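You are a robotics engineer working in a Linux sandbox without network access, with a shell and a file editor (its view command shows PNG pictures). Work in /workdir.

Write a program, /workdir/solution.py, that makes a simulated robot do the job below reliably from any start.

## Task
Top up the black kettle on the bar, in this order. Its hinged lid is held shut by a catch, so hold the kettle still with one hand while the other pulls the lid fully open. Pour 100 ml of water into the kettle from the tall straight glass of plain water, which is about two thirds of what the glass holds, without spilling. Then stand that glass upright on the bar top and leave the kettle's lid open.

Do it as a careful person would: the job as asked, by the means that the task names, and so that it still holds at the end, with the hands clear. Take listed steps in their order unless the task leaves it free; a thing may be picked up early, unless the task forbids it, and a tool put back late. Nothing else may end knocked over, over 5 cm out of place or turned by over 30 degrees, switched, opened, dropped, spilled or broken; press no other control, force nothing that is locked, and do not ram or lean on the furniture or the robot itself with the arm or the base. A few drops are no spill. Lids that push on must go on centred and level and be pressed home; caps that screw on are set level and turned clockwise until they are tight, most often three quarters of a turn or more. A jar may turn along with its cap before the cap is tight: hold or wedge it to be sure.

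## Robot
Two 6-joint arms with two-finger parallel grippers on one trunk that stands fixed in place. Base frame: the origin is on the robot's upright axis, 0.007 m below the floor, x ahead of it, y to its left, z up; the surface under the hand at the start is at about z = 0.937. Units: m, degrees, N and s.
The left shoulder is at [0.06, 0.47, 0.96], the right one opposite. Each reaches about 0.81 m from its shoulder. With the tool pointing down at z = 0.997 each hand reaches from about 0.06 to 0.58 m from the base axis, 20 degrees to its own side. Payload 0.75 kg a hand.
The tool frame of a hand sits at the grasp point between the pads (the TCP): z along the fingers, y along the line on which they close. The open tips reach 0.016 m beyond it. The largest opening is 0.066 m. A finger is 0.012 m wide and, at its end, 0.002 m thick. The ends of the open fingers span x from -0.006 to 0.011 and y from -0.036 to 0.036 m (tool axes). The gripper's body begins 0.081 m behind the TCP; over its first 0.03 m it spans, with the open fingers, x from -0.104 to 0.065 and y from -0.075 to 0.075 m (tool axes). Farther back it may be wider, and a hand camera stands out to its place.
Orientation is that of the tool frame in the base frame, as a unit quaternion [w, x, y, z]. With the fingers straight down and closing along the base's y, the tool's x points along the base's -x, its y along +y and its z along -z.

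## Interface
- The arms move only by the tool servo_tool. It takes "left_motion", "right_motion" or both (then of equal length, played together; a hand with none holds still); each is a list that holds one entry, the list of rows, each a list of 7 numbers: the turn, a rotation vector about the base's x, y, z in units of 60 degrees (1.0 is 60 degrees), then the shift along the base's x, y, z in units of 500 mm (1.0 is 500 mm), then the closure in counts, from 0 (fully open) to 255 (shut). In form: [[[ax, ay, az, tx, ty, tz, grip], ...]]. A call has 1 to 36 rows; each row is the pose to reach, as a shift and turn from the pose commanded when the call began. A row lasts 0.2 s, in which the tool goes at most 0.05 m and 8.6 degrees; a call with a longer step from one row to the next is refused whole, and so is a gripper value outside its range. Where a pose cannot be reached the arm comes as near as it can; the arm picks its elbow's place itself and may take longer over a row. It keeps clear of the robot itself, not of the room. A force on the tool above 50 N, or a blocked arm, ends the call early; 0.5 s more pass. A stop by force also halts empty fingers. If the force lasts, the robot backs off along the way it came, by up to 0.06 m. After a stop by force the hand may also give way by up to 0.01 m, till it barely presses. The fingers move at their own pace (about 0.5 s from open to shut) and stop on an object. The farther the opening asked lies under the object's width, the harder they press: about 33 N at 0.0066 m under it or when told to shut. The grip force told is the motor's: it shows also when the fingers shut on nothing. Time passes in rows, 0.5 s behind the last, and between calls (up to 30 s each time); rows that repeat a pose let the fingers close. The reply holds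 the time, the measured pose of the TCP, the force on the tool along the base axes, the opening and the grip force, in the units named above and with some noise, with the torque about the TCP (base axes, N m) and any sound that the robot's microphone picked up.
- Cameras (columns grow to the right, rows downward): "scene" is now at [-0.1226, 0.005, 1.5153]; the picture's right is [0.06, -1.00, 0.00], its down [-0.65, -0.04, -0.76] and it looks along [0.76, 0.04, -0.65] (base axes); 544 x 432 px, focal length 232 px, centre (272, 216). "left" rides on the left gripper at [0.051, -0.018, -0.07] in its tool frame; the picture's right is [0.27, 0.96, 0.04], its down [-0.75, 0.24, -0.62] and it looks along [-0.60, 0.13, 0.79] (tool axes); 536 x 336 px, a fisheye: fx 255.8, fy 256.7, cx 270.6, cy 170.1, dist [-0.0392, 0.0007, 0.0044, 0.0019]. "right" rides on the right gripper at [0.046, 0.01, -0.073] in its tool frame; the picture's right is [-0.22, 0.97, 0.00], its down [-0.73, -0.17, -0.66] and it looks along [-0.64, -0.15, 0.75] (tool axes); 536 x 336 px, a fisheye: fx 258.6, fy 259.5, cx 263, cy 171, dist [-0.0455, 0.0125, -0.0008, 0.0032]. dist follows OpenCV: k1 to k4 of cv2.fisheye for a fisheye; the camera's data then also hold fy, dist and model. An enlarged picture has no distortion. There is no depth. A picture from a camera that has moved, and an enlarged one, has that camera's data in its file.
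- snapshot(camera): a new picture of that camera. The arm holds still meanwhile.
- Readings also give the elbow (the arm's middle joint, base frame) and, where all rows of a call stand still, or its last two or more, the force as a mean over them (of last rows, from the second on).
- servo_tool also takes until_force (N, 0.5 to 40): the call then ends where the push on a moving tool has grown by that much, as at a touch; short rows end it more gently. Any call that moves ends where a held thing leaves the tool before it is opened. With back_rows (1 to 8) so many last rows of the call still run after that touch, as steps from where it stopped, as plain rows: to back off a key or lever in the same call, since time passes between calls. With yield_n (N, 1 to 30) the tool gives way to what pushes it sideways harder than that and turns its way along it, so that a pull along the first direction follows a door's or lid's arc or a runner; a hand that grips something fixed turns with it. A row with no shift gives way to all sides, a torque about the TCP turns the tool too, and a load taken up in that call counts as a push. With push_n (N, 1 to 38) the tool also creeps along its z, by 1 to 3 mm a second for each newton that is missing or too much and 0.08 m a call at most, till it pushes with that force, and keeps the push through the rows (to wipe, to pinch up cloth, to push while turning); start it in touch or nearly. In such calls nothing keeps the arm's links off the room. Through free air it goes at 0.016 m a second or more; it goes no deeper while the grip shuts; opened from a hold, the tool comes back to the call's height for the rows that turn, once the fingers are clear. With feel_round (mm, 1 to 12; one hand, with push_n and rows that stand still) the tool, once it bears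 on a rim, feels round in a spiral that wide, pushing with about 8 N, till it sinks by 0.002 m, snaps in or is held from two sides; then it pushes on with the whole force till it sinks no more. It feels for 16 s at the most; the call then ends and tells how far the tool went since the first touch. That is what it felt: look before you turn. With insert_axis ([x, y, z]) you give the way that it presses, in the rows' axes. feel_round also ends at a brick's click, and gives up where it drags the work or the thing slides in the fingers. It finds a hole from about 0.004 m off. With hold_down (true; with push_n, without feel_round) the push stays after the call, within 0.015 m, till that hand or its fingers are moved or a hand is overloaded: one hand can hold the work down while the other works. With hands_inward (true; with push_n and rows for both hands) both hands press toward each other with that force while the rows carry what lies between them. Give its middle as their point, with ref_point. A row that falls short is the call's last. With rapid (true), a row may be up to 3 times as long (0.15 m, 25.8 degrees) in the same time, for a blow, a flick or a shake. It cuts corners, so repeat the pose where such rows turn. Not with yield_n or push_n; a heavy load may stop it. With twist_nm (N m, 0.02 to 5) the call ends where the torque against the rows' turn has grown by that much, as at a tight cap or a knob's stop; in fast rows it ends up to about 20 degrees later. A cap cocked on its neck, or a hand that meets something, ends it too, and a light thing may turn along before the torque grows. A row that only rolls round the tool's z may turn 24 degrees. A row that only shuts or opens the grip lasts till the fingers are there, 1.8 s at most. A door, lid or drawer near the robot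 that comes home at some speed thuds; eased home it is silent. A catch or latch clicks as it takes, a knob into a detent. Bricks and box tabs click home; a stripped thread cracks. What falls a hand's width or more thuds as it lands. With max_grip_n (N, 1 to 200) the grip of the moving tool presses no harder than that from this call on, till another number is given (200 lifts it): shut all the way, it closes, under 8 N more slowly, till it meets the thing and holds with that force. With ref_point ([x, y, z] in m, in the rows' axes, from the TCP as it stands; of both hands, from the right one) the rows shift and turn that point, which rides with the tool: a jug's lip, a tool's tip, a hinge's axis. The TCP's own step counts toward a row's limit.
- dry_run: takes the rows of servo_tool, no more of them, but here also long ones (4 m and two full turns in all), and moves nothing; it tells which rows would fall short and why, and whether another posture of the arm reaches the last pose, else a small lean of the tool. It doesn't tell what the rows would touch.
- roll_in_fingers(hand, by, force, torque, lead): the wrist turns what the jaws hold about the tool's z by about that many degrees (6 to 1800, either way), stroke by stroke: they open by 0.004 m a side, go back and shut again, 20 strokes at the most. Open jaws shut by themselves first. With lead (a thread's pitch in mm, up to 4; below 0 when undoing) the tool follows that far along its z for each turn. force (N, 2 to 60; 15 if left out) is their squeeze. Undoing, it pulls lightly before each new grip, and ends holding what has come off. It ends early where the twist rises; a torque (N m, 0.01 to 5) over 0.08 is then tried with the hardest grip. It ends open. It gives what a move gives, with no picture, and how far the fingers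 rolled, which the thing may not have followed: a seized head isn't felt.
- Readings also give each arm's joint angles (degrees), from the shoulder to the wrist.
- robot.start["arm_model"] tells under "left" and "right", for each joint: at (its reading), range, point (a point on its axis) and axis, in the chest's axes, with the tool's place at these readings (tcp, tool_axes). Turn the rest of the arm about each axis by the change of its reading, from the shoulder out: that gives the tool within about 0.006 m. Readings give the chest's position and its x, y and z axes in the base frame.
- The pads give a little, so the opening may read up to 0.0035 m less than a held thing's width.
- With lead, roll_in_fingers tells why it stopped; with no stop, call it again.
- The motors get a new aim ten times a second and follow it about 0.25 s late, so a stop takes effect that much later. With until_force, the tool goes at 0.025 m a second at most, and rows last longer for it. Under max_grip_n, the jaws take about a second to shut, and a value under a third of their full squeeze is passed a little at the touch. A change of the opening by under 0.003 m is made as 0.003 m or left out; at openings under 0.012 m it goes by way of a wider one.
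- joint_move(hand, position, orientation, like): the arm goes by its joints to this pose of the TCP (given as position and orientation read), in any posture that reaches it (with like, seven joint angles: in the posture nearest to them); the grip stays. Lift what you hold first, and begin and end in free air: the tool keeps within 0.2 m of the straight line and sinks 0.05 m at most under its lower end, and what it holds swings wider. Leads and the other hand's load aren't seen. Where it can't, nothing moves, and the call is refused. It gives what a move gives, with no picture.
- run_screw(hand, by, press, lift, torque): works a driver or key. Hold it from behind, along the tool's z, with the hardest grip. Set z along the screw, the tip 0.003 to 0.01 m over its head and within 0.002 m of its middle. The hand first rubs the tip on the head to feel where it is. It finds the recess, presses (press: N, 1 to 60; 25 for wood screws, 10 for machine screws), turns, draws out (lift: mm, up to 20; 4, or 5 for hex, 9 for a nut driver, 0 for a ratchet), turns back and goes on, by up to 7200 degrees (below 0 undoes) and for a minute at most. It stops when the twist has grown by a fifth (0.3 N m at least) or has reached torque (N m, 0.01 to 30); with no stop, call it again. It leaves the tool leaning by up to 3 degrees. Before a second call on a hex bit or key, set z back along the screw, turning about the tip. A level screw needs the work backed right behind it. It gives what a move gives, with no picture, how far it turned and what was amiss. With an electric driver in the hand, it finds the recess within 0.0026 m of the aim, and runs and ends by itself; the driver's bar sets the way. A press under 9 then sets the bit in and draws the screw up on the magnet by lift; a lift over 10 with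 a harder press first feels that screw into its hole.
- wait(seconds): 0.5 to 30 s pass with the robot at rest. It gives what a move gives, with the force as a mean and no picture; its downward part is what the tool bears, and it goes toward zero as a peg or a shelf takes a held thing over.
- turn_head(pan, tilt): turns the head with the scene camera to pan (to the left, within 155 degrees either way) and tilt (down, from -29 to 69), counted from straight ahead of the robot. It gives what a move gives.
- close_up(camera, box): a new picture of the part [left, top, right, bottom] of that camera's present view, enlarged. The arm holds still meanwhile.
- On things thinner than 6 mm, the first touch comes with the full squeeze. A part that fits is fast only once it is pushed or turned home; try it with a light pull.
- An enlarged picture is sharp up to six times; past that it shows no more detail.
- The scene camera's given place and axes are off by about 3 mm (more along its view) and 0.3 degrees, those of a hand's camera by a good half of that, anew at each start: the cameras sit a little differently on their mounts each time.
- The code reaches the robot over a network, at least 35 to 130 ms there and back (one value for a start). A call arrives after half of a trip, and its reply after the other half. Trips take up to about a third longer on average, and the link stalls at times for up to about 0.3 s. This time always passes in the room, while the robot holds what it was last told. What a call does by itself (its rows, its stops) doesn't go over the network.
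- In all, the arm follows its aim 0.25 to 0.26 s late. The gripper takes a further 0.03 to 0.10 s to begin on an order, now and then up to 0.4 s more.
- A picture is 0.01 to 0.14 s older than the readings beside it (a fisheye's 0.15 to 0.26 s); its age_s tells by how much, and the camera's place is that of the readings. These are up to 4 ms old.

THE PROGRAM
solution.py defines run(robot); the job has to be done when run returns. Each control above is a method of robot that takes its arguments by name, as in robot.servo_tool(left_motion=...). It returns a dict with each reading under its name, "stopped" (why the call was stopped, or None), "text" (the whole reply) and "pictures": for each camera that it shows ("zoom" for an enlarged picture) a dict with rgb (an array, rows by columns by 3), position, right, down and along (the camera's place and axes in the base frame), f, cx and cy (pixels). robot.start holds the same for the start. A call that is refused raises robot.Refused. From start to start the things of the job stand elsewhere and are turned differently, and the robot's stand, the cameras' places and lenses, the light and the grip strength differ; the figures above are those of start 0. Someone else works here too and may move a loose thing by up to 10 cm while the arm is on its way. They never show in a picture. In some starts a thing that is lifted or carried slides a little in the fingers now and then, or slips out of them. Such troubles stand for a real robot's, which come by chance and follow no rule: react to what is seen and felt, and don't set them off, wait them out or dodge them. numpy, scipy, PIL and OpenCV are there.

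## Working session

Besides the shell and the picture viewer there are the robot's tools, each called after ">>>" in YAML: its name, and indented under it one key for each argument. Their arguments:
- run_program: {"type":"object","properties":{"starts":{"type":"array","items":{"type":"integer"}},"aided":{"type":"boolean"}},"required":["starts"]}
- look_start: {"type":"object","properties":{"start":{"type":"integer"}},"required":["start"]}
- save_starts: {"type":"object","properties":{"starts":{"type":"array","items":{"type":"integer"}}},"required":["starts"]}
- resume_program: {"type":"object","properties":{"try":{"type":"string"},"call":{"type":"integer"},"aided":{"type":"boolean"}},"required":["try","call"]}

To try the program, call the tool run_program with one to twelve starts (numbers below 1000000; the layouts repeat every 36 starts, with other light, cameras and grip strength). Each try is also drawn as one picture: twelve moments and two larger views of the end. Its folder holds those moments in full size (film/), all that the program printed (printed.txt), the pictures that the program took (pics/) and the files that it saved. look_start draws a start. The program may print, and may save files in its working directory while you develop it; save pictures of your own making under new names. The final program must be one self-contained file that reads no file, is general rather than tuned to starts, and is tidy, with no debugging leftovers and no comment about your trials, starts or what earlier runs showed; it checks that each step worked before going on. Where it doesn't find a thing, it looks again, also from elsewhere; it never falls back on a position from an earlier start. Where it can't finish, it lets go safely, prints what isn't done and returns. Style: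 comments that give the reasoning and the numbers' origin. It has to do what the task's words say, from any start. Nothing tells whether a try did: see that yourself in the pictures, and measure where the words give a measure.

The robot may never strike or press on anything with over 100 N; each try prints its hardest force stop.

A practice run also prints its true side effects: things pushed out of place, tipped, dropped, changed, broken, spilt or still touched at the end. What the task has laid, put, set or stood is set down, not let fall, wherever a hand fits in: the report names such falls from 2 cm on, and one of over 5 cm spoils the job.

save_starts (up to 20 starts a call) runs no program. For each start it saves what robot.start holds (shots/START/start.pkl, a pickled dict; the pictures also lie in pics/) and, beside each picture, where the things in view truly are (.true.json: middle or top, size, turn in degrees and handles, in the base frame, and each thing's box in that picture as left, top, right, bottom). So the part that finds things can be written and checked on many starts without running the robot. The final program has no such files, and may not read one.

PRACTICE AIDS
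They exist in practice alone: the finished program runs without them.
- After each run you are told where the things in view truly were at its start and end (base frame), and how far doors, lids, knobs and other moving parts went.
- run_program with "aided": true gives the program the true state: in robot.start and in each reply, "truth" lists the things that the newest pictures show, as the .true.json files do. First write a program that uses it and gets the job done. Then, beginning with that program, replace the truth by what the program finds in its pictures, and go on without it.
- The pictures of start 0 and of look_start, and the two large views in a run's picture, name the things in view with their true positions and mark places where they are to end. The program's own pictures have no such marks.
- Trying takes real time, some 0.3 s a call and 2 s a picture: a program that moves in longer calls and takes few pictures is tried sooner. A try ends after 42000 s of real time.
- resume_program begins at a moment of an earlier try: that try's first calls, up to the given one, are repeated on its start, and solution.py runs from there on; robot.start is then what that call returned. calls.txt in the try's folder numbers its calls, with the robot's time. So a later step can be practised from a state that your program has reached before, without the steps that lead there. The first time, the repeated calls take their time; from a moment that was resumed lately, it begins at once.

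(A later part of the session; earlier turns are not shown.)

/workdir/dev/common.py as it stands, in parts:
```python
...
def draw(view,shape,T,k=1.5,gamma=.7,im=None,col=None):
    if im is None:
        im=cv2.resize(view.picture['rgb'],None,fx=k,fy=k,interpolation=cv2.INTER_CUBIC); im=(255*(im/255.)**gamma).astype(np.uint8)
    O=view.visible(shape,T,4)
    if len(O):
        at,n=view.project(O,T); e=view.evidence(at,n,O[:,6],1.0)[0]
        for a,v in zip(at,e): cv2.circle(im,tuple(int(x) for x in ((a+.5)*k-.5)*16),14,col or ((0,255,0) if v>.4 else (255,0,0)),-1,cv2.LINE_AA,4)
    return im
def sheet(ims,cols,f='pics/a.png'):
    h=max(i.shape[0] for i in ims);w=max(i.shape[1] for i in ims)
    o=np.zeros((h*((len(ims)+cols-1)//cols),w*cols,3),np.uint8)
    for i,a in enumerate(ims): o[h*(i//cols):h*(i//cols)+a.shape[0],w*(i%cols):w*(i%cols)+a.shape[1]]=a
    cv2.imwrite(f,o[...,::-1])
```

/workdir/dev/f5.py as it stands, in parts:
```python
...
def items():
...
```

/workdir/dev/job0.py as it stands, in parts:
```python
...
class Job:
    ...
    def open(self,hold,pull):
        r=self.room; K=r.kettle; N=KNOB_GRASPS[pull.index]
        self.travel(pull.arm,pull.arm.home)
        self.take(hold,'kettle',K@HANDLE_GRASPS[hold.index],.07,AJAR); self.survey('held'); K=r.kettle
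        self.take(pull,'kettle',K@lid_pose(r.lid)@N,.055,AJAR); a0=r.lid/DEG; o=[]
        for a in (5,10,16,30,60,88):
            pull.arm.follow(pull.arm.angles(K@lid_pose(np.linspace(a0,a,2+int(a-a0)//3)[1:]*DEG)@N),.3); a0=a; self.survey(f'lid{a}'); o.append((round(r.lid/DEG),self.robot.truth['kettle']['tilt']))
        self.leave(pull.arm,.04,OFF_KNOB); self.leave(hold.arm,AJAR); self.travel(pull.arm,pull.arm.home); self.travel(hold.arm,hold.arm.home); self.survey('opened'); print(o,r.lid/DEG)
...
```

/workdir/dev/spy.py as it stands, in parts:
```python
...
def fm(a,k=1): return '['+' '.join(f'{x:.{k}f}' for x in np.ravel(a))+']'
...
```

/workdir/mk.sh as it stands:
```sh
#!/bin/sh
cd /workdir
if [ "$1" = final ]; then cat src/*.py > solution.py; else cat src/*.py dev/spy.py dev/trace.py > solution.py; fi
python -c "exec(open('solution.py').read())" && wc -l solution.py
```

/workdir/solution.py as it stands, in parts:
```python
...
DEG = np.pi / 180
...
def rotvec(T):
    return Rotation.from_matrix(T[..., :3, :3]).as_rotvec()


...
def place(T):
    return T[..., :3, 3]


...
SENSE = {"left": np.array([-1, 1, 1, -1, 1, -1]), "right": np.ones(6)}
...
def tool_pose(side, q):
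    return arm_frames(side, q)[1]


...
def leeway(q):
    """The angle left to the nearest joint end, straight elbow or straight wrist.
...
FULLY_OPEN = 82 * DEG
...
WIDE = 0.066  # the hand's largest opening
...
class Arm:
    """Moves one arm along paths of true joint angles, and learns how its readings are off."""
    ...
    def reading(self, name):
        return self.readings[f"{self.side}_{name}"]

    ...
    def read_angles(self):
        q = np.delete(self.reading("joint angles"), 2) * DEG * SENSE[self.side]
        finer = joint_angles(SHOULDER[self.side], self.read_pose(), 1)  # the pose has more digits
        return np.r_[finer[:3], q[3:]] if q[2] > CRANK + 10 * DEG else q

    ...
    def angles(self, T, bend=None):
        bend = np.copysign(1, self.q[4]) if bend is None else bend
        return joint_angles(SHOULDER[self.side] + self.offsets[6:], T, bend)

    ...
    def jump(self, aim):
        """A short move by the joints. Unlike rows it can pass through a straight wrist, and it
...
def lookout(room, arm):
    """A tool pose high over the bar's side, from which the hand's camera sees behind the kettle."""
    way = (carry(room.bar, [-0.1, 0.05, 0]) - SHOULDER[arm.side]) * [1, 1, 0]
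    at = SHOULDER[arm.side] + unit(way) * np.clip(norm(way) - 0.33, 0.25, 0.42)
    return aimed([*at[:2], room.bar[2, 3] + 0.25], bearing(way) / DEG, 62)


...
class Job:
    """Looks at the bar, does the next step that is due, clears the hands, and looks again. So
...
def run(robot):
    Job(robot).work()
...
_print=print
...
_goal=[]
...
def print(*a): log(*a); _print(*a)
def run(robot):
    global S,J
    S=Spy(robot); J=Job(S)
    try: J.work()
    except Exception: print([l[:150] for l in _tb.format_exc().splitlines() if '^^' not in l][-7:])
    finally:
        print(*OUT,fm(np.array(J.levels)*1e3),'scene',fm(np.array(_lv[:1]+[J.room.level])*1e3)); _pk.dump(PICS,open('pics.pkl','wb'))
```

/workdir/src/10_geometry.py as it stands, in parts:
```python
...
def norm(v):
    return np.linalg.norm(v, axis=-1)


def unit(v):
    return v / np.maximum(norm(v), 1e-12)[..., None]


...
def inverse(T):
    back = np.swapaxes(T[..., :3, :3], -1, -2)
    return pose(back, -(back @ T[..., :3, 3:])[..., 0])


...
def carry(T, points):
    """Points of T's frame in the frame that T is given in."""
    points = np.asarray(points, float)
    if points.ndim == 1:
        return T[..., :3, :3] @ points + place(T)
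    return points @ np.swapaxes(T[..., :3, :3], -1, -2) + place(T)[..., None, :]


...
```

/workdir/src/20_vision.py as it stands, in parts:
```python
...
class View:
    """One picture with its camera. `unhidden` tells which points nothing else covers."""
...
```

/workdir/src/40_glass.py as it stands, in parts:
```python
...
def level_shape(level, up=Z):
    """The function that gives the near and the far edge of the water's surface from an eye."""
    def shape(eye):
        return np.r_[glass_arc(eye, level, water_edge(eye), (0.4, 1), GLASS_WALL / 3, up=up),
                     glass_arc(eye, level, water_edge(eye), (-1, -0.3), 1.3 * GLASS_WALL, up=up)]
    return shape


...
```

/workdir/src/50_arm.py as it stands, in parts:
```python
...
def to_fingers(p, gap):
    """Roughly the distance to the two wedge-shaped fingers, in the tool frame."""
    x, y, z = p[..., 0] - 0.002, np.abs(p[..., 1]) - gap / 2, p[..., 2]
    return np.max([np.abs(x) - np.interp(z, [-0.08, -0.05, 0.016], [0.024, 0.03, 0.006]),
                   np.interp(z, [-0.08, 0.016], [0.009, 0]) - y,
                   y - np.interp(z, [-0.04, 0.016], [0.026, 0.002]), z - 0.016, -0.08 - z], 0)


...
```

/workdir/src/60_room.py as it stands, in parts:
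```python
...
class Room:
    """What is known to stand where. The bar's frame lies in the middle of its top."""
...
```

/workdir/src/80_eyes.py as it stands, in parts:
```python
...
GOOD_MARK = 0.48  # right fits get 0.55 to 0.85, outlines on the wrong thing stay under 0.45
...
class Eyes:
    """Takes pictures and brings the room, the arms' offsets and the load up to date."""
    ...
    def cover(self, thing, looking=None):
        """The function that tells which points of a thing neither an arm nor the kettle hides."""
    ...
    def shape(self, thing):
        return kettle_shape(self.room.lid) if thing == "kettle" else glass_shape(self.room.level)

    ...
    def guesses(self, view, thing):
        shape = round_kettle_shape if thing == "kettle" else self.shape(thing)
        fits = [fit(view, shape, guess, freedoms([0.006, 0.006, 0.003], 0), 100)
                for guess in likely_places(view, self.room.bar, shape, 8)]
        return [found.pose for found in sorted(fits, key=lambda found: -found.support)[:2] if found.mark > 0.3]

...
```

```bash
cd /workdir && sed -i 's/0.003\], 0), 100)/0.003], 0), 200)/' src/80_eyes.py && ./mk.sh && cat > dev/fake.py <<'E'
import pickle,sys,os
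exec(open('solution.py').read()); L=pickle.load(open('dev/layouts.pkl','rb'))
class Fake:
    class Refused(Exception): pass
    def __init__(s,n): s.start=pickle.load(open(f'/workdir/shots/{n}/start.pkl','rb')); s.r={k:v for k,v in s.start.items() if k!='pictures'}
    def close_up(s,camera,box):
        p=dict(s.start['pictures']['scene']); l,t,r,b=map(int,box); k=544/(r-l)
        p['rgb']=cv2.resize(p['rgb'][t:b,l:r],None,fx=k,fy=k,interpolation=cv2.INTER_CUBIC); p.update(f=p['f']*k,cx=(p['cx']-l)*k,cy=(p['cy']-t)*k); return {'pictures':{'zoom':p}}
    def snapshot(s,camera): return {'pictures':s.start['pictures']}
    def wait(s,seconds): return {}
def play(a,aims,**o):
    if not len(aims): return
    q=a.aim=aims[-1]; T=tool_pose(a.side,q); g=WIDE*(1-a.closure/255) or (.055 if J.engaged[-1][1]==WIDE else .018)
    a.readings.update({a.side+'_position':place(T),a.side+'_orientation':np.roll(Rotation.from_matrix(T[:3,:3]).as_quat(),1),a.side+'_joint angles':np.insert(q*SENSE[a.side]/DEG,2,0),a.side+'_finger_gap':g})
Arm.play=play; Arm.jump=lambda a,q:play(a,[q]); Arm.trail=lambda a,q,w,b:0*q
os.chdir('/tmp'); GOOD_MARK=-1; n=int(sys.argv[1]); _loc=Job.locate; lv=[.071,.071,.071,.05,.05,.034,.034]
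def loc(j,th):
    if getattr(j.room,th) is None: _loc(j,th); _print(th,place(getattr(j.room,th))-place(L[n][1+(th=='glass')]))
    if th=='kettle' and _goal: j.room.kettle=_goal[0]
    if 'O' in OUT: j.room.lid=FULLY_OPEN
Job.locate=loc; _a=Eyes.aim_at; _gg=Eyes.gauge
def aim(e,a,th): g=e.room.glass; _a(e,a,th); a.offsets*=0; e.room.glass=g; return True
def gauge(e,a): l=a.load; _gg(e,a); a.load=l; return lv.pop(0)
Eyes.aim_at=aim; Eyes.gauge=gauge; Eyes.check_kettle=lambda e:0
run(Fake(n)); _print([leeway(a.angles(lookout(J.room,a)))/DEG for a in J.arms],J.arms[0].rest/DEG)
E
python dev/fake.py 10
```

```text
1644 solution.py
kettle [ 0.00682986 -0.00321715 -0.00082475]
glass [ 2.36036875e-05 -5.82837366e-03  8.74262423e-04]
Done: about 100 ml poured.
r-75 O r45 Pl r30 [71.0 50.0 34.0] scene [75.8 34.0]
[np.float64(45.75391039650894), np.float64(47.60666713662089)] [-3.53751204e-01 -3.34773100e+01  1.01130419e+02  1.01678890e-01
  1.12804329e+02 -2.09803774e-01]
```

>>> run_program:
  starts: [10,24]
  aided: true

```text
start 10: the program ran to its end; ended at 562 s after 240 calls; force stops 0; side effects: none; picture: runs/017_start10/film.png
truly, at the start (base frame, m): kettle middle [0.472, -0.123, 1.022], turned -70.0 degrees; kettle lid middle [0.463, -0.096, 1.123], turned to -0.0 degrees (shut 0.0, open 82.0); tall glass middle [0.635, 0.288, 0.999], turned -131.0 degrees; bar top top [0.645, 0.024, 0.924], turned -86.0 degrees; kettle switch middle [0.39, -0.178, 0.946], turned to -0.0 degrees (shut 0.0, open 14.0)
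truly, at the end (base frame, m): kettle middle [0.476, -0.123, 1.022], turned -71.0 degrees; kettle lid middle [0.483, -0.143, 1.181], turned to 81.9 degrees (shut 0.0, open 82.0); tall glass middle [0.635, 0.288, 0.999], turned -132.0 degrees; bar top top [0.645, 0.024, 0.924], turned -86.0 degrees; kettle switch middle [0.393, -0.177, 0.946], turned to 0.0 degrees (shut 0.0, open 14.0)
truly, parts that move: kettle lid turns from 0 (shut) to 82 (open) degrees: -0 at the start, -0 to 82 on the way, 81.9 at the end; kettle switch turns from 0 (shut) to 14 (open) degrees: -0 at the start, -0 to -0 on the way, 0 at the end; gift box lid turns from 0 (shut) to 170 (open) degrees: -0 at the start, -0 to -0 on the way, -0 at the end; right bar cupboard drawer slides from 0 (shut) to 455 (open) mm: 0 at the start, 0 to 0 on the way, 0 at the end; top left bar cupboard drawer slides from 0 (shut) to 455 (open) mm: 0 at the start, 0 to 0 on the way, 0 at the end; light switch rocker turns from -7 (shut) to 7 (open) degrees: 7 at the start, 7 to 7 on the way, 7 at the end; second left bar cupboard drawer slides from 0 (shut) to 455 (open) mm: 0 at the start, 0 to 0 on the way, 0 at the end; atomiser button slides from 0 (shut) to 4 (open) mm: -0 at the start, -0 to -0 on the way, -0 at the end
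Done: about 112 ml poured.
r-75 O O r77 Pl [75.5 53.6 41.3 34.1] scene [73.1 36.5]

start 24: the program ran to its end; ended at 389 s after 208 calls; force stops 10, the hardest at 50 N; side effects: kettle was pushed out of place; highball is still touched; picture: runs/017_start24/film.png
truly, at the start (base frame, m): kettle middle [0.436, -0.07, 1.033], turned 174.0 degrees; kettle lid middle [0.464, -0.073, 1.134], turned to -0.0 degrees (shut 0.0, open 82.0); tall glass middle [0.59, -0.056, 1.01], turned 146.0 degrees; right bar cupboard drawer middle [0.531, -0.4, 0.782], slid to 0.0 (shut 0.0, open 0.455)
truly, at the end (base frame, m): kettle middle [0.404, 0.015, 1.033], turned 128.0 degrees; kettle lid middle [0.39, 0.032, 1.191], turned to 81.9 degrees (shut 0.0, open 82.0); tall glass middle [0.593, -0.055, 1.028], turned 145.0 degrees; kettle switch middle [0.465, 0.093, 0.957], turned to 0.0 degrees (shut 0.0, open 14.0); mixing glass middle [0.852, -0.108, 1.01], turned -150.0 degrees; top left bar cupboard drawer middle [0.556, 0.199, 0.782], slid to 0.0 (shut 0.0, open 0.455); footed glass middle [0.864, 0.187, 0.993], turned -90.0 degrees; bar spoon middle [0.876, -0.252, 0.943], turned -177.0 degrees; julep strainer middle [0.875, -0.331, 0.946], turned -70.0 degrees; right bar cupboard drawer middle [0.531, -0.4, 0.782], slid to 0.0 (shut 0.0, open 0.455); second left bar cupboard drawer middle [0.556, 0.199, 0.639], slid to 0.0 (shut 0.0, open 0.455)
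truly, parts that move: kettle lid turns from 0 (shut) to 82 (open) degrees: -0 at the start, -0 to 82 on the way, 81.9 at the end; right bar cupboard drawer slides from 0 (shut) to 455 (open) mm: 0 at the start, 0 to 0 on the way, 0 at the end; kettle switch turns from 0 (shut) to 14 (open) degrees: -0 at the start, -0 to -0 on the way, 0 at the end; top left bar cupboard drawer slides from 0 (shut) to 455 (open) mm: 0 at the start, 0 to 0 on the way, 0 at the end; gift box lid turns from 0 (shut) to 170 (open) degrees: -0 at the start, -0 to -0 on the way, -0 at the end; second left bar cupboard drawer slides from 0 (shut) to 455 (open) mm: 0 at the start, 0 to 0 on the way, 0 at the end
Trouble: the right arm stopped: stopped in row 5 (right hand): the force on the tool passed its limit at 50 N (the readings are from after the stop); the commanded pose is now the measured one
Trouble: the right arm stopped: stopped in row 4 (right hand): the force on the tool passed its limit at 50 N (the readings are from after the stop); the commanded pose is now the measured one
Trouble: the right arm stopped: stopped in row 3 (right hand): the force on the tool passed its limit at 50 N (the readings are from after the stop); the commanded pose is now the measured one
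Trouble: the right arm stopped: stopped in row 3 (right hand): the force on the tool passed its limit at 50 N (the readings are from after the stop); the commanded pose is now the measured one
Trouble: the right arm stopped: stopped in row 3 (right hand): the force on the tool passed its limit at 50 N (the readings are from after the stop); the commanded pose is now the measured one
Trouble: the right arm stopped: stopped in row 1 (right hand): the force on the tool passed its limit at 50 N (the readings are from after the stop); the commanded pose is now the measured one
Trouble: the right arm stopped: stopped in row 3 (right hand): the force on the tool passed its limit at 50 N (the readings are from after the stop); the commanded pose is now the measured one
Trouble: the right arm stopped: stopped in row 9 (right hand): the arm was blocked; the commanded pose is now the measured one
Trouble: the right arm stopped: stopped in row 6 (right hand): the force on the tool passed its limit at 50 N (the readings are from after the stop); the commanded pose is now the measured one
Trouble: the right arm stopped: stopped in row 2 (right hand): the force on the tool passed its limit at 50 N (the readings are from after the stop); the commanded pose is now the measured one
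Trouble: the right arm stopped: stopped in row 4 (right hand): the force on the tool passed its limit at 50 N (the readings are from after the stop); the commanded pose is now the measured one
Not done: 0 ml are poured, not 100; the glass is not seen to stand on the bar; the kettle is not in its place.
O l-45 Pr Pr Pr [] scene [21.2 21.2]
```

```bash
cd /workdir && grep -v '^  #\|^TRUTH' runs/017_start10/log.txt | cut -c1-130; echo; grep -v '^  #\|^TRUTH' runs/017_start24/log.txt | cut -c1-120 | head -48
cat > dev/v.py <<'E'
"""v.py run idx... : draw logged pictures"""
import pickle,glob,sys,time
for f in sorted(glob.glob('src/*.py')): exec(open(f).read())
exec('def draw('+open('dev/common.py').read().split('def draw(')[1])
np.set_printoptions(linewidth=200,suppress=True,precision=1,legacy='1.25')
def load(run):
    P=pickle.load(open(glob.glob(f'runs/{run}/pics.pkl')[-1],'rb'))
    return P
class _A:
    def __init__(s,b): s.b=b; s.q=0
    def balls(s,q): return s.b
def mk(p):
    pic=dict(p['pic']); pic['rgb']=cv2.imdecode(pic['rgb'],1); r=Room(); vars(r).update(p['room'])
    e=Eyes.__new__(Eyes); e.room=r; e.arms=[_A(b) for b in p['balls']]; th='glass' if 'glass' in p['tag'] or p['tag']=='gauge' else 'kettle'
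    if pic.get('model')=='fisheye':
        i=int(np.argmin([norm(place(t)-pic['position']) for t in p['tools']])); c=e.cover(th,e.arms[i]); tool,gap=p['tools'][i],p['gaps'][i]
        def un(points,eye):
            steps=np.minimum(np.arange(0.02,0.125,0.004)[:,None],norm(points-eye)); rays=carry(inverse(tool),eye+steps[...,None]*unit(points-eye))
            return (to_fingers(rays,gap).min(0)>0.003)&(c(points,eye) if p['tag']!='gauge' else True)
    else: un=e.cover(th)
    return View(pic,un),(held_glass_shape if p['tag']=='gauge' else e.shape(th)),r
if __name__=='__main__':
    P=load(sys.argv[1]); ims=[]
    for i in sys.argv[2:]:
        p=P[int(i)]; v,sh,r=mk(p); T=p['fit'][0]; im=draw(v,sh,T,1)
        if p.get('level'): draw(v,level_shape(p['level'],T[2,:3]),T,1,im=im,col=(255,255,0))
        ims.append(im)
    sheet(ims,min(len(ims),2 if len(ims)==4 else 3))
E
```

```text
P0 guess kettle [0.57, 0.35, 0.35, 0.32, 0.35, 0.31, 0.37, 0.24] 55 
P1 rec kettle [0.7] 254 True [4 -3 1 0] lid 0/-0.0 tilt 0
P2 guess glass [0.73, 0.32, 0.27, 0.41, 0.38, 0.28, 0.41, 0.37] 64 
P3 rec glass [0.74] 156 True [0 -6 3] level 73.7
LEAD right (140,12,z0.09) 0.94 [-30 -39 -0 -75]
P4 check [0.68] 243 [4 -3 1 0] lid 0/-0.0 tilt 0
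P5 aim kettle [0.8, 0.81] 133 True right [0.3 0.0 -0.0 -2.5 1.2 -1.4] [1.5 0.8 -0.4] 
P6 aim kettle [0.77, 0.78] 131 True right [0.3 0.0 -0.1 -2.7 1.1 -1.7] [2.7 1.4 -0.3] 
P7 rec kettle [0.6] 170 True [7 -4 1 1] lid 0/-0.0 tilt 0
P8 rec glass [0.74] 162 True [-0 -6 4] level 73.1
SLID err [-1 -5 -0 2]
OPEN right (180,12,z0.09) 1.0 (110,22,z0.23) 0.91
P9 check [0.56] 178 [6 -3 1 1] lid 0/-0.0 tilt 0
P10 aim kettle [0.75, 0.76] 155 True right [0.5 0.0 -0.1 -3.0 1.2 -1.6] [2.2 -0.3 1.4] 
P11 aim kettle [0.76, 0.78] 147 True right [0.6 0.1 -0.2 -3.1 1.1 -1.7] [5.1 -0.9 1.1] 
P12 check [0.54] 145 [8 -4 1 0] lid 0/-0.0 tilt 0
P13 aim kettle [0.65, 0.76] 115 True left [0.7 0.2 -0.1 2.9 4.1 0.2] [6.0 -8.6 0.6] 
P14 aim kettle [0.7, 0.69] 95 True left [0.4 0.2 -0.2 2.9 3.6 0.1] [6.1 -12.0 0.6] 
P15 rec kettle [0.65] 239 True [5 -4 1 -1] lid 0/2.9 tilt 0
P16 rec glass [0.73] 158 True [-1 -7 4] level 73.4
OPEN right (180,12,z0.09) 1.0 (120,22,z0.23) 0.92
P17 check [0.53] 164 [9 -5 1 -0] lid 0/2.9 tilt 0
P18 aim kettle [0.75, 0.76] 155 True right [0.6 0.1 -0.2 -3.2 1.0 -1.8] [4.1 -0.6 1.1] 
P19 aim kettle [0.76, 0.75] 165 True right [0.6 0.1 -0.2 -3.2 1.0 -1.8] [5.1 -0.6 0.8] 
P20 check [0.49] 124 [11 -5 1 1] lid 0/2.9 tilt 0
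P21 aim kettle [0.7, 0.72] 100 True left [0.2 0.2 -0.2 3.6 3.0 -0.5] [9.6 -11.7 1.8] 
P22 aim kettle [0.53, 0.53] 54 True left [0.0 0.2 -0.2 3.5 3.0 -0.8] [8.1 -12.6 1.3] 
P23 rec kettle [0.65] 225 True [5 -4 0 -0] lid 82/81.9 tilt 0
P24 rec glass [0.74] 157 True [-2 -7 4] level 73.1
LEAD right (160,12,z0.09) 0.99 [-23 27 1 77]
P25 check [0.63] 217 [5 -4 0 -0] lid 82/81.9 tilt 0
P26 aim kettle [0.76, 0.77] 155 True right [0.6 0.1 -0.2 -3.5 1.1 -1.9] [4.2 -0.8 -0.8] 
P27 aim kettle [0.75, 0.76] 150 True right [0.7 0.1 -0.2 -3.6 1.1 -1.8] [4.6 -1.1 -1.6] 
P28 rec kettle [0.7] 266 True [4 -3 1 0] lid 82/82.0 tilt 0
P29 rec glass [0.74] 154 True [-2 -7 5] level 73.1
SLID err [2 4 -0 -1]
FILL left (5,18,z0.06) 0.99
P30 check [0.7] 263 [4 -3 1 0] lid 82/82.0 tilt 0
P31 aim glass [0.64, 0.64] 79 True left [-0.2 0.1 -0.3 3.8 2.5 -1.0] [9.0 -13.8 2.7] [2 1 5] level 73.1
P32 aim glass [0.59, 0.6] 93 True left [-0.2 0.1 -0.2 3.7 2.4 -1.1] [9.0 -13.7 3.6] [3 0 5] level 73.1
P33 gauge [0.73, 0.74] 104 level 29.0 slip [0.2 0.4 -0.5] [0.0 -0.0 -0.0] tilt 1.4/1 [1 1 5]
POUR [290 80] 0.042
P34 gauge [0.69, 0.69] 93 level 75.5 slip [0.2 0.3 -1.7] [0.3 -0.9 -0.0] tilt 20.2/20 [6 3 4]
P35 check [0.7] 262 [4 -3 1 0] lid 82/82.0 tilt 0
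P36 gauge [0.78, 0.78] 115 level 71.9 slip [0.2 0.2 -1.0] [0.4 -1.0 -0.0] tilt 55.1/55 [9 4 6]
TIPPED 75.1 lip [-9 23 280]
P37 gauge [0.67, 0.68] 92 level 53.6 slip [0.3 0.2 -0.5] [0.3 -0.3 0.0] tilt 19.7/20 [7 2 5]
P38 check [0.71] 271 [4 -3 1 0] lid 82/82.0 tilt 0
P39 gauge [0.77, 0.77] 114 level 66.2 slip [0.1 0.2 -0.9] [0.3 -0.9 -0.0] tilt 55.0/55 [8 3 5]
TIPPED 78.9 lip [-6 17 278]
P40 gauge [0.66, 0.66] 88 level 41.3 slip [0.2 0.3 -1.0] [0.2 -0.6 -0.0] tilt 19.6/20 [6 2 4]
P41 check [0.7] 264 [4 -3 1 0] lid 82/82.0 tilt 0
P42 gauge [0.78, 0.79] 115 level 39.8 slip [0.1 0.2 -1.2] [0.3 -1.2 -0.0] tilt 55.1/55 [9 4 5]
TIPPED 80.5 lip [-6 16 275]
P43 gauge [0.65, 0.65] 86 level 34.1 slip [0.3 0.2 -1.0] [0.4 -0.6 -0.0] tilt 19.9/20 [7 2 5]
P44 gauge [0.73, 0.73] 102 level 33.5 slip [0.2 0.4 -0.6] [-0.1 -0.1 0.0] tilt 1.1/1 [1 1 5]
P45 rec kettle [0.7] 268 True [4 -3 1 0] lid 82/81.9 tilt 0
P46 rec glass [0.73] 152 True [-3 -7 5] level 36.5
Done: about 112 ml poured.
r-75 O O r77 Pl [75.5 53.6 41.3 34.1] scene [73.1 36.5]

P0 guess kettle [0.64, 0.33, 0.37, 0.29, 0.26, 0.26, 0.26, 0.31] 67 
P1 rec kettle [0.64] 228 True [5 -0 -1 1] lid 0/-0.0 tilt 0
P2 guess glass [0.37, 0.0, 0.66, 0.43, 0.27, 0.43, 0.34, 0.37] 30 
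P3 rec glass [0.36] 35 False 
P4 guess glass [0.4, 0.65, 0.0, 0.37, 0.32, 0.35, 0.3, 0.26] 25 
P5 rec glass [0.38] 30 False 
P6 guess glass [0.54, 0.45, 0.32, 0.34, 0.42, 0.43, 0.39, 0.3] 15 
P7 rec glass [0.27] 7 False 
P8 rec glass [0.38] 40 False 
P9 aim kettle [0.61, 0.61] 68 True left [0.1 0.1 0.0 2.3 -0.6 -0.5] [0.5 -1.4 -0.2] 
P10 guess glass [0.72, 0.0, 0.3, 0.34, 0.0, 0.0, 0.45, 0.27] 49 
P11 rec glass [0.62] 36 True [7 -2 -1] level 21.2
OPEN left (180,12,z0.09) 1.0 (280,16,z0.23) 0.88
P12 check [0.64] 225 [5 -0 -1 0] lid 0/-0.0 tilt 0
P13 aim kettle [0.75, 0.77] 151 True left [-0.9 0.1 0.1 3.4 -0.9 -1.9] [-3.7 -1.3 0.5] 
P14 aim kettle [0.77, 0.77] 178 True left [-0.9 0.1 0.1 3.4 -0.9 -1.8] [-3.4 -2.1 1.1] 
P15 check [0.65] 176 [5 -0 -1 1] lid 0/-0.0 tilt 0
P16 aim kettle [0.72, 0.74] 100 True right [-0.2 -0.1 -0.1 2.0 -3.9 -2.2] [-0.8 -2.5 1.2] 
P17 aim kettle [0.63, 0.62] 99 True right [-0.2 -0.1 -0.1 1.8 -4.1 -2.6] [-1.0 -4.6 0.5] 
P18 rec kettle [0.61] 225 True [6 -0 -1 0] lid 82/82.0 tilt 0
LEAD left (180,12,z0.09) 1.0 [48 -59 -0 -45]
P19 check [0.62] 231 [6 -0 -1 0] lid 82/82.0 tilt 0
P20 aim kettle [0.75, 0.75] 197 True left [-1.0 0.2 -0.0 3.2 -0.3 -1.8] [-3.5 -5.4 -0.8] 
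P21 aim kettle [0.77, 0.77] 216 True left [-1.0 0.2 -0.0 3.2 -0.4 -1.7] [-3.5 -5.2 -1.3] 
P22 rec kettle [0.64] 196 True [5 -2 -1 -0] lid 82/81.9 tilt 0
SLID err [1 0 0 -2]
FILL right (75,18,z0.06) 0.85
P23 check [0.63] 234 [5 -2 -1 0] lid 82/81.9 tilt 0
P24 aim glass [0.51, 0.52] 53 True right [-0.1 -0.1 -0.0 1.8 -3.9 -2.6] [-1.7 -5.6 -0.3] [10 -1 -1] level 21.2
P25 aim glass [0.57, 0.56] 80 True right [-0.1 -0.1 0.0 1.9 -3.9 -2.5] [-1.7 -5.9 -1.0] [10 0 -1] level 21.2
P26 gauge [0.62, 0.63] 70 level 73.1 slip [1.7 -0.2 3.5] [0.0 0.5 0.0] tilt 3.3/3 [11 1 2]
Trouble: the right arm stopped: stopped in row 5 (right hand): the force on the tool passed its limit at 50 N (the readi
P27 gauge [0.63, 0.64] 74 level 72.8 slip [-0.0 0.0 0.2] [0.0 0.2 -0.0] tilt 2.6/2 [10 1 2]
P28 rec kettle [0.63] 236 True [5 -2 -0 0] lid 82/81.9 tilt 0
FILL right (0,18,z0.06) 1.0
P29 check [0.63] 237 [5 -2 -0 0] lid 82/81.9 tilt 0
P30 aim glass [0.55, 0.55] 59 True right [-0.1 -0.1 -0.0 2.0 -3.8 -2.5] [-1.7 -5.6 -1.0] [9 -1 -1] level 21.2
P31 aim glass [0.55, 0.55] 79 True right [-0.1 -0.1 0.0 2.1 -3.8 -2.4] [-1.8 -5.9 -2.0] [9 0 -1] level 21.2
P32 gauge [0.63, 0.65] 73 level 74.0 slip [0.3 -0.1 3.3] [0.5 -0.2 -0.0] tilt 3.0/3 [9 2 1]
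Trouble: the right arm stopped: stopped in row 4 (right hand): the force on the tool passed its limit at 50 N (the readi
P33 gauge [0.64, 0.64] 74 level 74.0 slip [0.1 -0.0 -0.2] [-0.0 -0.1 -0.0] tilt 2.7/2 [9 1 1]
Trouble: the right arm stopped: stopped in row 3 (right hand): the force on the tool passed its limit at 50 N (the readi
P34 gauge [0.63, 0.64] 73 level 73.7 slip [0.1 -0.0 -0.2] [-0.0 -0.1 -0.0] tilt 2.6/2 [9 2 1]
Trouble: the right arm stopped: stopped in row 3 (right hand): the force on the tool passed its limit at 50 N (the readi
P35 gauge [0.64, 0.66] 75 level 74.3 slip [0.0 0.0 -0.2] [-0.0 -0.2 -0.0] tilt 3.0/3 [9 2 1]
Trouble: the right arm stopped: stopped in row 3 (right hand): the force on the tool passed its limit at 50 N (the readi
P36 gauge [0.63, 0.65] 73 level 74.0 slip [-0.0 0.0 -0.2] [-0.0 -0.1 -0.0] tilt 3.0/3 [9 1 1]
Trouble: the right arm stopped: stopped in row 1 (right hand): the force on the tool passed its limit at 50 N (the readi
```

```bash
cd /workdir && awk '/^P14/,/^P15/' runs/017_start10/log.txt | cut -c1-100; awk '/^P22/,/^P23/' runs/017_start10/log.txt | cut -c1-100 | head -14; awk '/^P25/,/^P27/' runs/017_start24/log.txt | cut -c1-100; python dev/v.py 017_start10 33 34 37 40 43 44
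```

```text
P14 aim kettle [0.7, 0.69] 95 True left [0.4 0.2 -0.2 2.9 3.6 0.1] [6.1 -12.0 0.6] 
  #59 l t137.2 [0.372 -0.026 1.158] F [-6 13 -5] gap 0.0459 0.1  
  #60 l t138.1 [0.381 -0.028 1.157] F [-8 16 -5] gap 0.0459 0.0  
  #61 l t139.7 [0.415 -0.050 1.139] F [-10 17 -5] gap 0.0459 0.1  
  #62 l t141.0 [0.416 -0.049 1.140] F [-6 13 1] gap 0.0228 33.5  
  #63 l t148.8 [0.367 -0.091 1.192] F [6 -1 5] gap 0.0219 33.1  
  #64 l t150.5 [0.357 -0.099 1.194] F [7 -4 6] gap 0.0216 33.0  
  #65 l t151.5 [0.347 -0.105 1.192] F [2 -2 4] gap 0.0456 0.0  
  #66 l t153.4 [0.312 -0.107 1.186] F [7 -23 0] gap 0.0456 0.1  
  #67 l t155.2 [0.265 -0.091 1.173] F [3 -22 -1] gap 0.0456 0.0  
  #68 r t156.4 [0.332 -0.150 1.002] F [1 -2 -1] gap 0.0456 0.1  
  #69 r t159.5 [0.251 -0.206 1.022] F [7 14 -3] gap 0.0456 0.0  
  #70 l t160.5 [0.265 -0.091 1.172] F [4 -20 -1] gap 0.0657 0.1  
  #71 l t166.0 [0.422 0.017 1.282] F [8 -13 2] gap 0.0657 0.0  
  #72 l t167.3 [0.379 -0.017 1.220] F [10 -13 2] gap 0.0657 0.1  
  #73 l t175.2 [0.295 0.404 1.162] F [10 -3 8] gap 0.0657 0.2  
  #74 l t177.1 [0.229 0.458 1.161] F [8 -1 8] gap 0.0657 0.1  
  #75 r t178.3 [0.250 -0.207 1.022] F [2 13 -2] gap 0.0657 0.1  
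  #76 r t186.2 [0.287 -0.485 1.101] F [1 2 -9] gap 0.0657 0.1  
  #77 r t190.0 [0.221 -0.461 1.161] F [2 3 -9] gap 0.0657 0.0  
P15 rec kettle [0.65] 239 True [5 -4 1 -1] lid 0/2.9 tilt 0
P22 aim kettle [0.53, 0.53] 54 True left [0.0 0.2 -0.2 3.5 3.0 -0.8] [8.1 -12.6 1.3] 
  #102 l t244.8 [0.386 -0.039 1.156] F [-4 6 -0] gap 0.0456 0.0  
  #103 l t245.7 [0.398 -0.041 1.154] F [-9 18 -7] gap 0.0456 0.1  
  #104 l t246.5 [0.396 -0.041 1.155] F [8 -21 6] gap 0.0456 0.1  
  #105 l t248.5 [0.433 -0.059 1.141] F [-10 18 -5] gap 0.0456 0.2  
  #106 l t249.4 [0.433 -0.061 1.141] F [-8 19 -3] gap 0.0456 0.3  
  #107 l t250.2 [0.433 -0.062 1.140] F [-4 10 3] gap 0.0456 0.3  
  #108 l t251.0 [0.433 -0.063 1.140] F [8 -16 17] gap 0.0459 0.3  
  #109 l t251.9 [0.430 -0.059 1.141] F [11 -22 6] gap 0.0456 0.1  
  #110 l t253.1 [0.429 -0.059 1.142] F [12 -27 10] gap 0.0228 32.7  
  #111 l t261.1 [0.408 -0.076 1.181] F [-3 15 1] gap 0.0228 32.8  
  #112 l t268.9 [0.373 -0.100 1.193] F [3 -1 7] gap 0.0228 32.5  
  #113 l t270.3 [0.373 -0.101 1.194] F [6 -9 8] gap 0.0228 33.0  
  #114 l t271.6 [0.367 -0.106 1.192] F [1 -3 5] gap 0.0456 0.0  
P25 aim glass [0.57, 0.56] 80 True right [-0.1 -0.1 0.0 1.9 -3.9 -2.5] [-1.7 -5.9 -1.0] [10 0 -1] le
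  #95 r t219.9 [0.572 -0.101 1.017] F [-22 -10 -1] gap 0.0661 0.0  
  #96 r t220.8 [0.575 -0.090 1.015] F [-17 -8 1] gap 0.0661 0.0  
  #97 r t222.7 [0.592 -0.027 0.990] F [-25 -15 -0] gap 0.0661 0.0  
  #98 r t223.5 [0.594 -0.026 0.994] F [-28 -13 -1] gap 0.0661 0.0  
  #99 r t224.2 [0.592 -0.027 0.992] F [29 16 -3] gap 0.0661 0.1  
  #100 r t225.4 [0.592 -0.027 0.993] F [25 14 -0] gap 0.0542 32.3  
  #101 r t227.2 [0.595 -0.029 1.010] F [11 7 -17] gap 0.0542 32.6  
P26 gauge [0.62, 0.63] 70 level 73.1 slip [1.7 -0.2 3.5] [0.0 0.5 0.0] tilt 3.3/3 [11 1 2]
  #104 r t230.2 [0.587 -0.034 0.994] F [-7 -4 -3] gap 0.0542 33.1 stopped in row 5 (right hand): the
Trouble: the right arm stopped: stopped in row 5 (right hand): the force on the tool passed its limi
  #105 r t231.0 [0.586 -0.035 0.992] F [6 2 0] gap 0.0542 33.3  {'stops so far': '1, the hardest at 
  #106 r t232.6 [0.595 -0.029 1.009] F [11 6 -16] gap 0.0542 33.1  {'stops so far': '1, the hardest 
P27 gauge [0.63, 0.64] 74 level 72.8 slip [-0.0 0.0 0.2] [0.0 0.2 -0.0] tilt 2.6/2 [10 1 2]
```

View /workdir/pics/a.png

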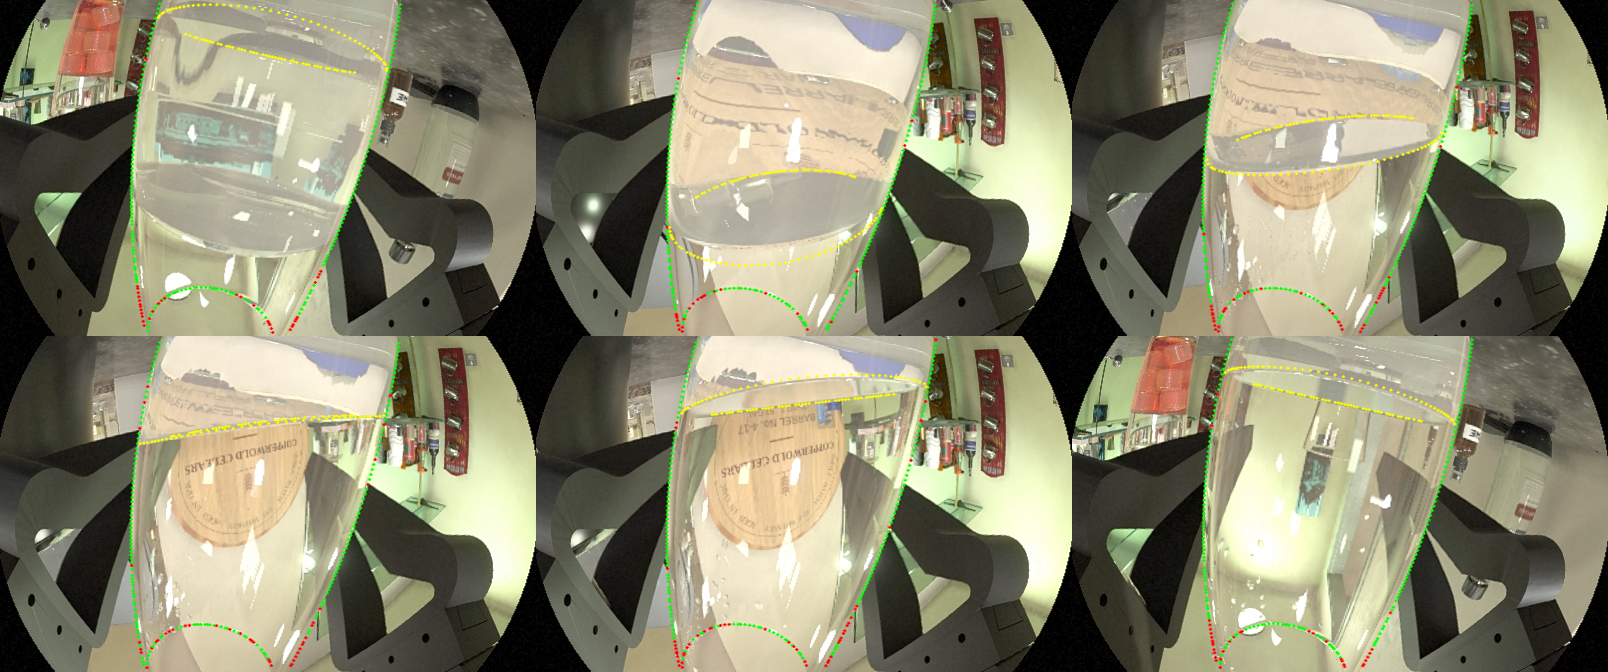

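View /workdir/runs/017_start24/film.png

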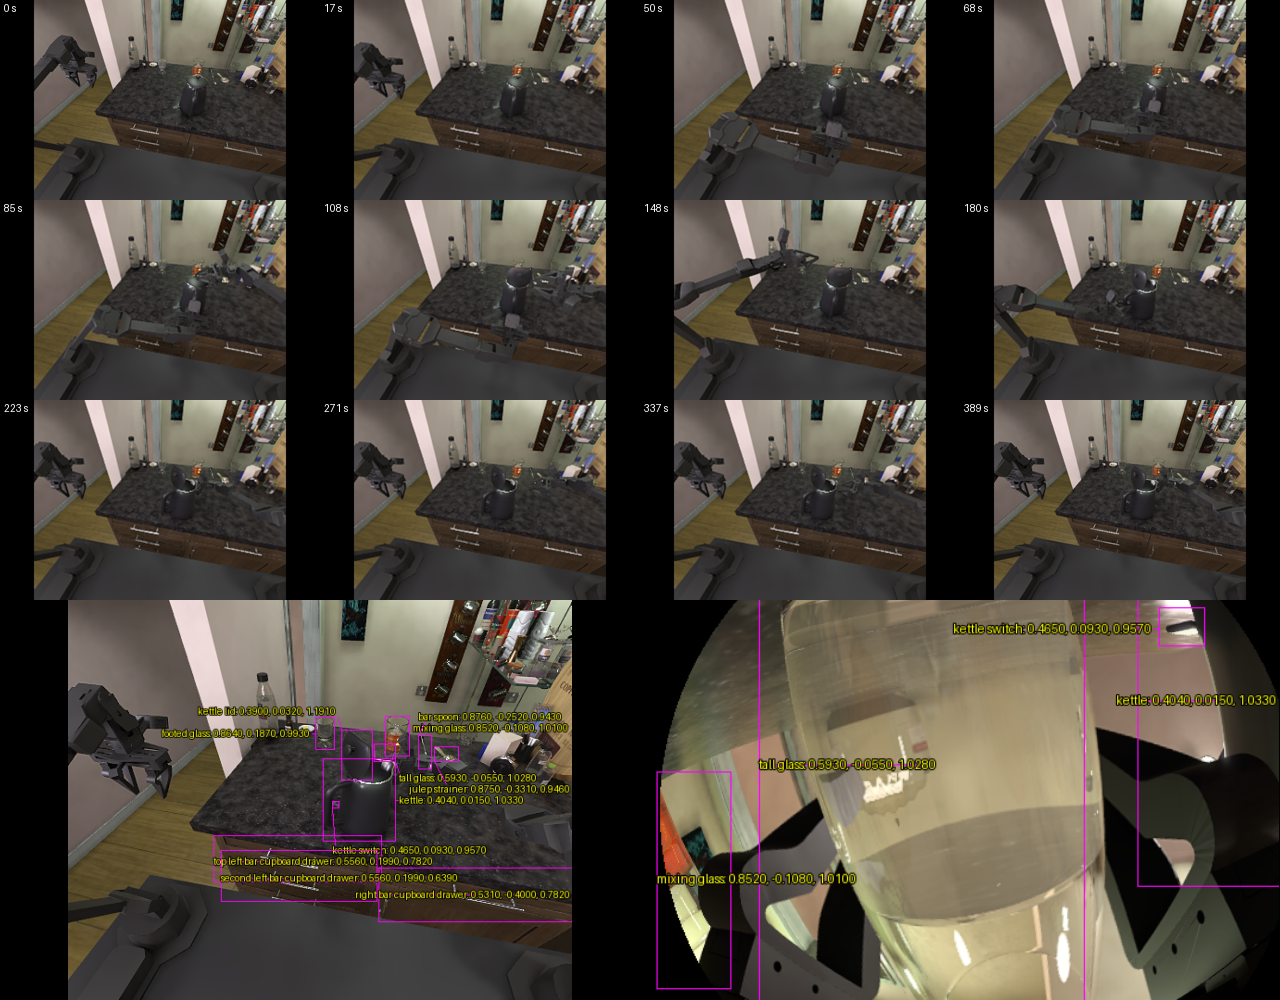

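```bash
cd /workdir && awk '/^P32/,/^P34/' runs/017_start10/log.txt | grep '#' | cut -c1-80|tail -6; awk '/^P31/,0' runs/017_start24/log.txt | grep '#' | cut -c1-82 | tail -22; ls runs/017_start24 runs/017_start24/film; sed -n 100,106p runs/017_start24/calls.txt | cut -c1-300
```

```text
  #171 l t416.9 [0.648 0.301 0.983] F [-1 0 -8] gap 0.0657 0.1  
  #172 l t417.8 [0.647 0.301 0.976] F [3 0 6] gap 0.0657 0.1  
  #173 l t418.7 [0.646 0.302 0.979] F [13 -7 -5] gap 0.0657 0.1  
  #174 l t419.9 [0.646 0.303 0.980] F [12 -4 -1] gap 0.0552 32.4  
  #175 l t421.9 [0.647 0.300 1.023] F [0 -2 -13] gap 0.0552 32.3  
  #178 l t431.8 [0.583 -0.016 1.107] F [-22 15 -8] gap 0.0552 32.9  
  #175 r t332.6 [0.593 -0.027 0.993] F [6 1 11] gap 0.0542 33.0  {'stops so far': 
  #176 r t333.7 [0.594 -0.028 0.983] F [6 1 4] gap 0.0661 0.0  {'stops so far': '7
  #177 r t337.1 [0.567 -0.118 1.017] F [24 9 -3] gap 0.0661 0.1  {'stops so far': 
  #178 r t344.9 [0.271 -0.428 1.148] F [11 2 9] gap 0.0661 0.0  {'stops so far': '
  #179 r t346.6 [0.206 -0.475 1.159] F [9 0 10] gap 0.0661 0.1  {'stops so far': '
  #181 r t359.5 [0.537 -0.163 1.056] F [-19 -6 -2] gap 0.0661 0.0  {'stops so far'
  #182 r t360.7 [0.559 -0.147 1.035] F [-19 -8 -1] gap 0.0661 0.1  {'stops so far'
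  #186 r t364.4 [0.573 -0.102 1.018] F [-22 -10 -1] gap 0.0661 0.1  {'stops so far
  #189 r t366.9 [0.573 -0.102 1.018] F [-21 -9 -1] gap 0.0661 0.1  {'stops so far'
  #190 r t367.7 [0.576 -0.091 1.017] F [-20 -10 -1] gap 0.0661 0.1  {'stops so far
  #191 r t369.7 [0.592 -0.027 0.993] F [-26 -14 -0] gap 0.0661 0.1  {'stops so far
  #192 r t370.8 [0.594 -0.026 0.993] F [-10 -8 1] gap 0.0542 33.0  {'stops so far'
  #193 r t373.0 [0.597 -0.027 1.009] F [12 6 -17] gap 0.0542 32.7  {'stops so far'
  #196 r t376.9 [0.576 -0.027 1.008] F [12 6 2] gap 0.0542 32.5 stopped in row 9 (
  #197 r t377.7 [0.576 -0.028 1.006] F [8 5 2] gap 0.0542 32.6  {'stops so far': '
  #198 r t379.5 [0.592 -0.029 1.006] F [-1 -1 -1] gap 0.0542 33.4 stopped in row 6
  #199 r t380.2 [0.592 -0.030 1.003] F [9 4 1] gap 0.0542 32.8  {'stops so far': '
  #200 r t381.6 [0.597 -0.029 1.011] F [35 19 -12] gap 0.0542 33.2  {'stops so far
  #203 r t384.1 [0.597 -0.029 1.007] F [-8 -4 -4] gap 0.0542 32.6 stopped in row 2
  #204 r t384.9 [0.596 -0.030 1.006] F [-2 -2 0] gap 0.0542 33.2  {'stops so far':
  #205 r t386.3 [0.597 -0.027 1.010] F [12 6 -18] gap 0.0542 32.9  {'stops so far'
  #208 r t389.0 [0.596 -0.026 1.009] F [1 1 -2] gap 0.0542 32.7 stopped in row 4 (
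runs/017_start24:
calls.txt
film
film.png
log.txt
pics
pics.pkl
printed.txt
solution.py

runs/017_start24/film:
00_0s.png
01_17s.png
02_50s.png
03_68s.png
04_85s.png
05_108s.png
06_148s.png
07_180s.png
08_223s.png
09_271s.png
10_337s.png
11_389s.png
100 225.4 s servo_tool
101 227.2 s servo_tool
102 228.2 s wait
103 228.2 s snapshot
104 230.2 s servo_tool
105 231.0 s joint_move
106 232.6 s servo_tool
```

```bash
cd /workdir && cat > dev/t8.py <<'E'
def run(robot):
    rd=dict(robot.start); rd.update(robot.wait(seconds=.5))
    robot.start['pictures']=dict(right=robot.snapshot(camera='right')['pictures']['right'])
    a=Arm(robot,rd,'right'); a.closure=255
    def tau():
        q=a.read_angles(); T=tool_pose('right',q); Ts=tool_pose('right',q+1e-5*np.eye(6)); Jm=np.c_[place(Ts)-place(T),rotvec(Ts@inverse(T))]/1e-5
        return Jm@np.r_[a.reading('contact_force'),a.reading('ft_torque')]
    def show(t): print(t,fm(a.read_angles()[1:3]/DEG),'err',fm((a.read_angles()-a.aim)/DEG),'tau',fm(tau()),'F',round(norm(np.array(a.reading('contact_force')))))
    def mv(t,d2,d3,n=8,jm=False):
        b=a.aim+np.array([0,d2,d3,0,0,0])*DEG
        try: a.jump(b) if jm else a.play(list(np.linspace(a.aim,b,n+1)[1:]))
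        except Trouble as e: t+=' STOP '+str(e)[23:70]
        show(t)
    a.aim=a.read_angles()-np.array([0,6,1.5,0,0,0])*DEG; a.jump(a.aim); show('jump')
    mv('up',-4,0); mv('up',-8,0); mv('fold',0,5); mv('relax',3,0); mv('fold',0,4); mv('out',6,-9); mv('out',3,-6); mv('up',-12,0)
    mv('in slow',-5,10,20); mv('out',9,-10); mv('in fast',-9,10,5); mv('out jm',9,-10,jm=True); mv('in jm',-11,14,jm=True); mv('in',-8,16); mv('in',-8,16)
E
cat src/*.py dev/spy.py dev/t8.py > solution.py
```

```text
(no output)
```

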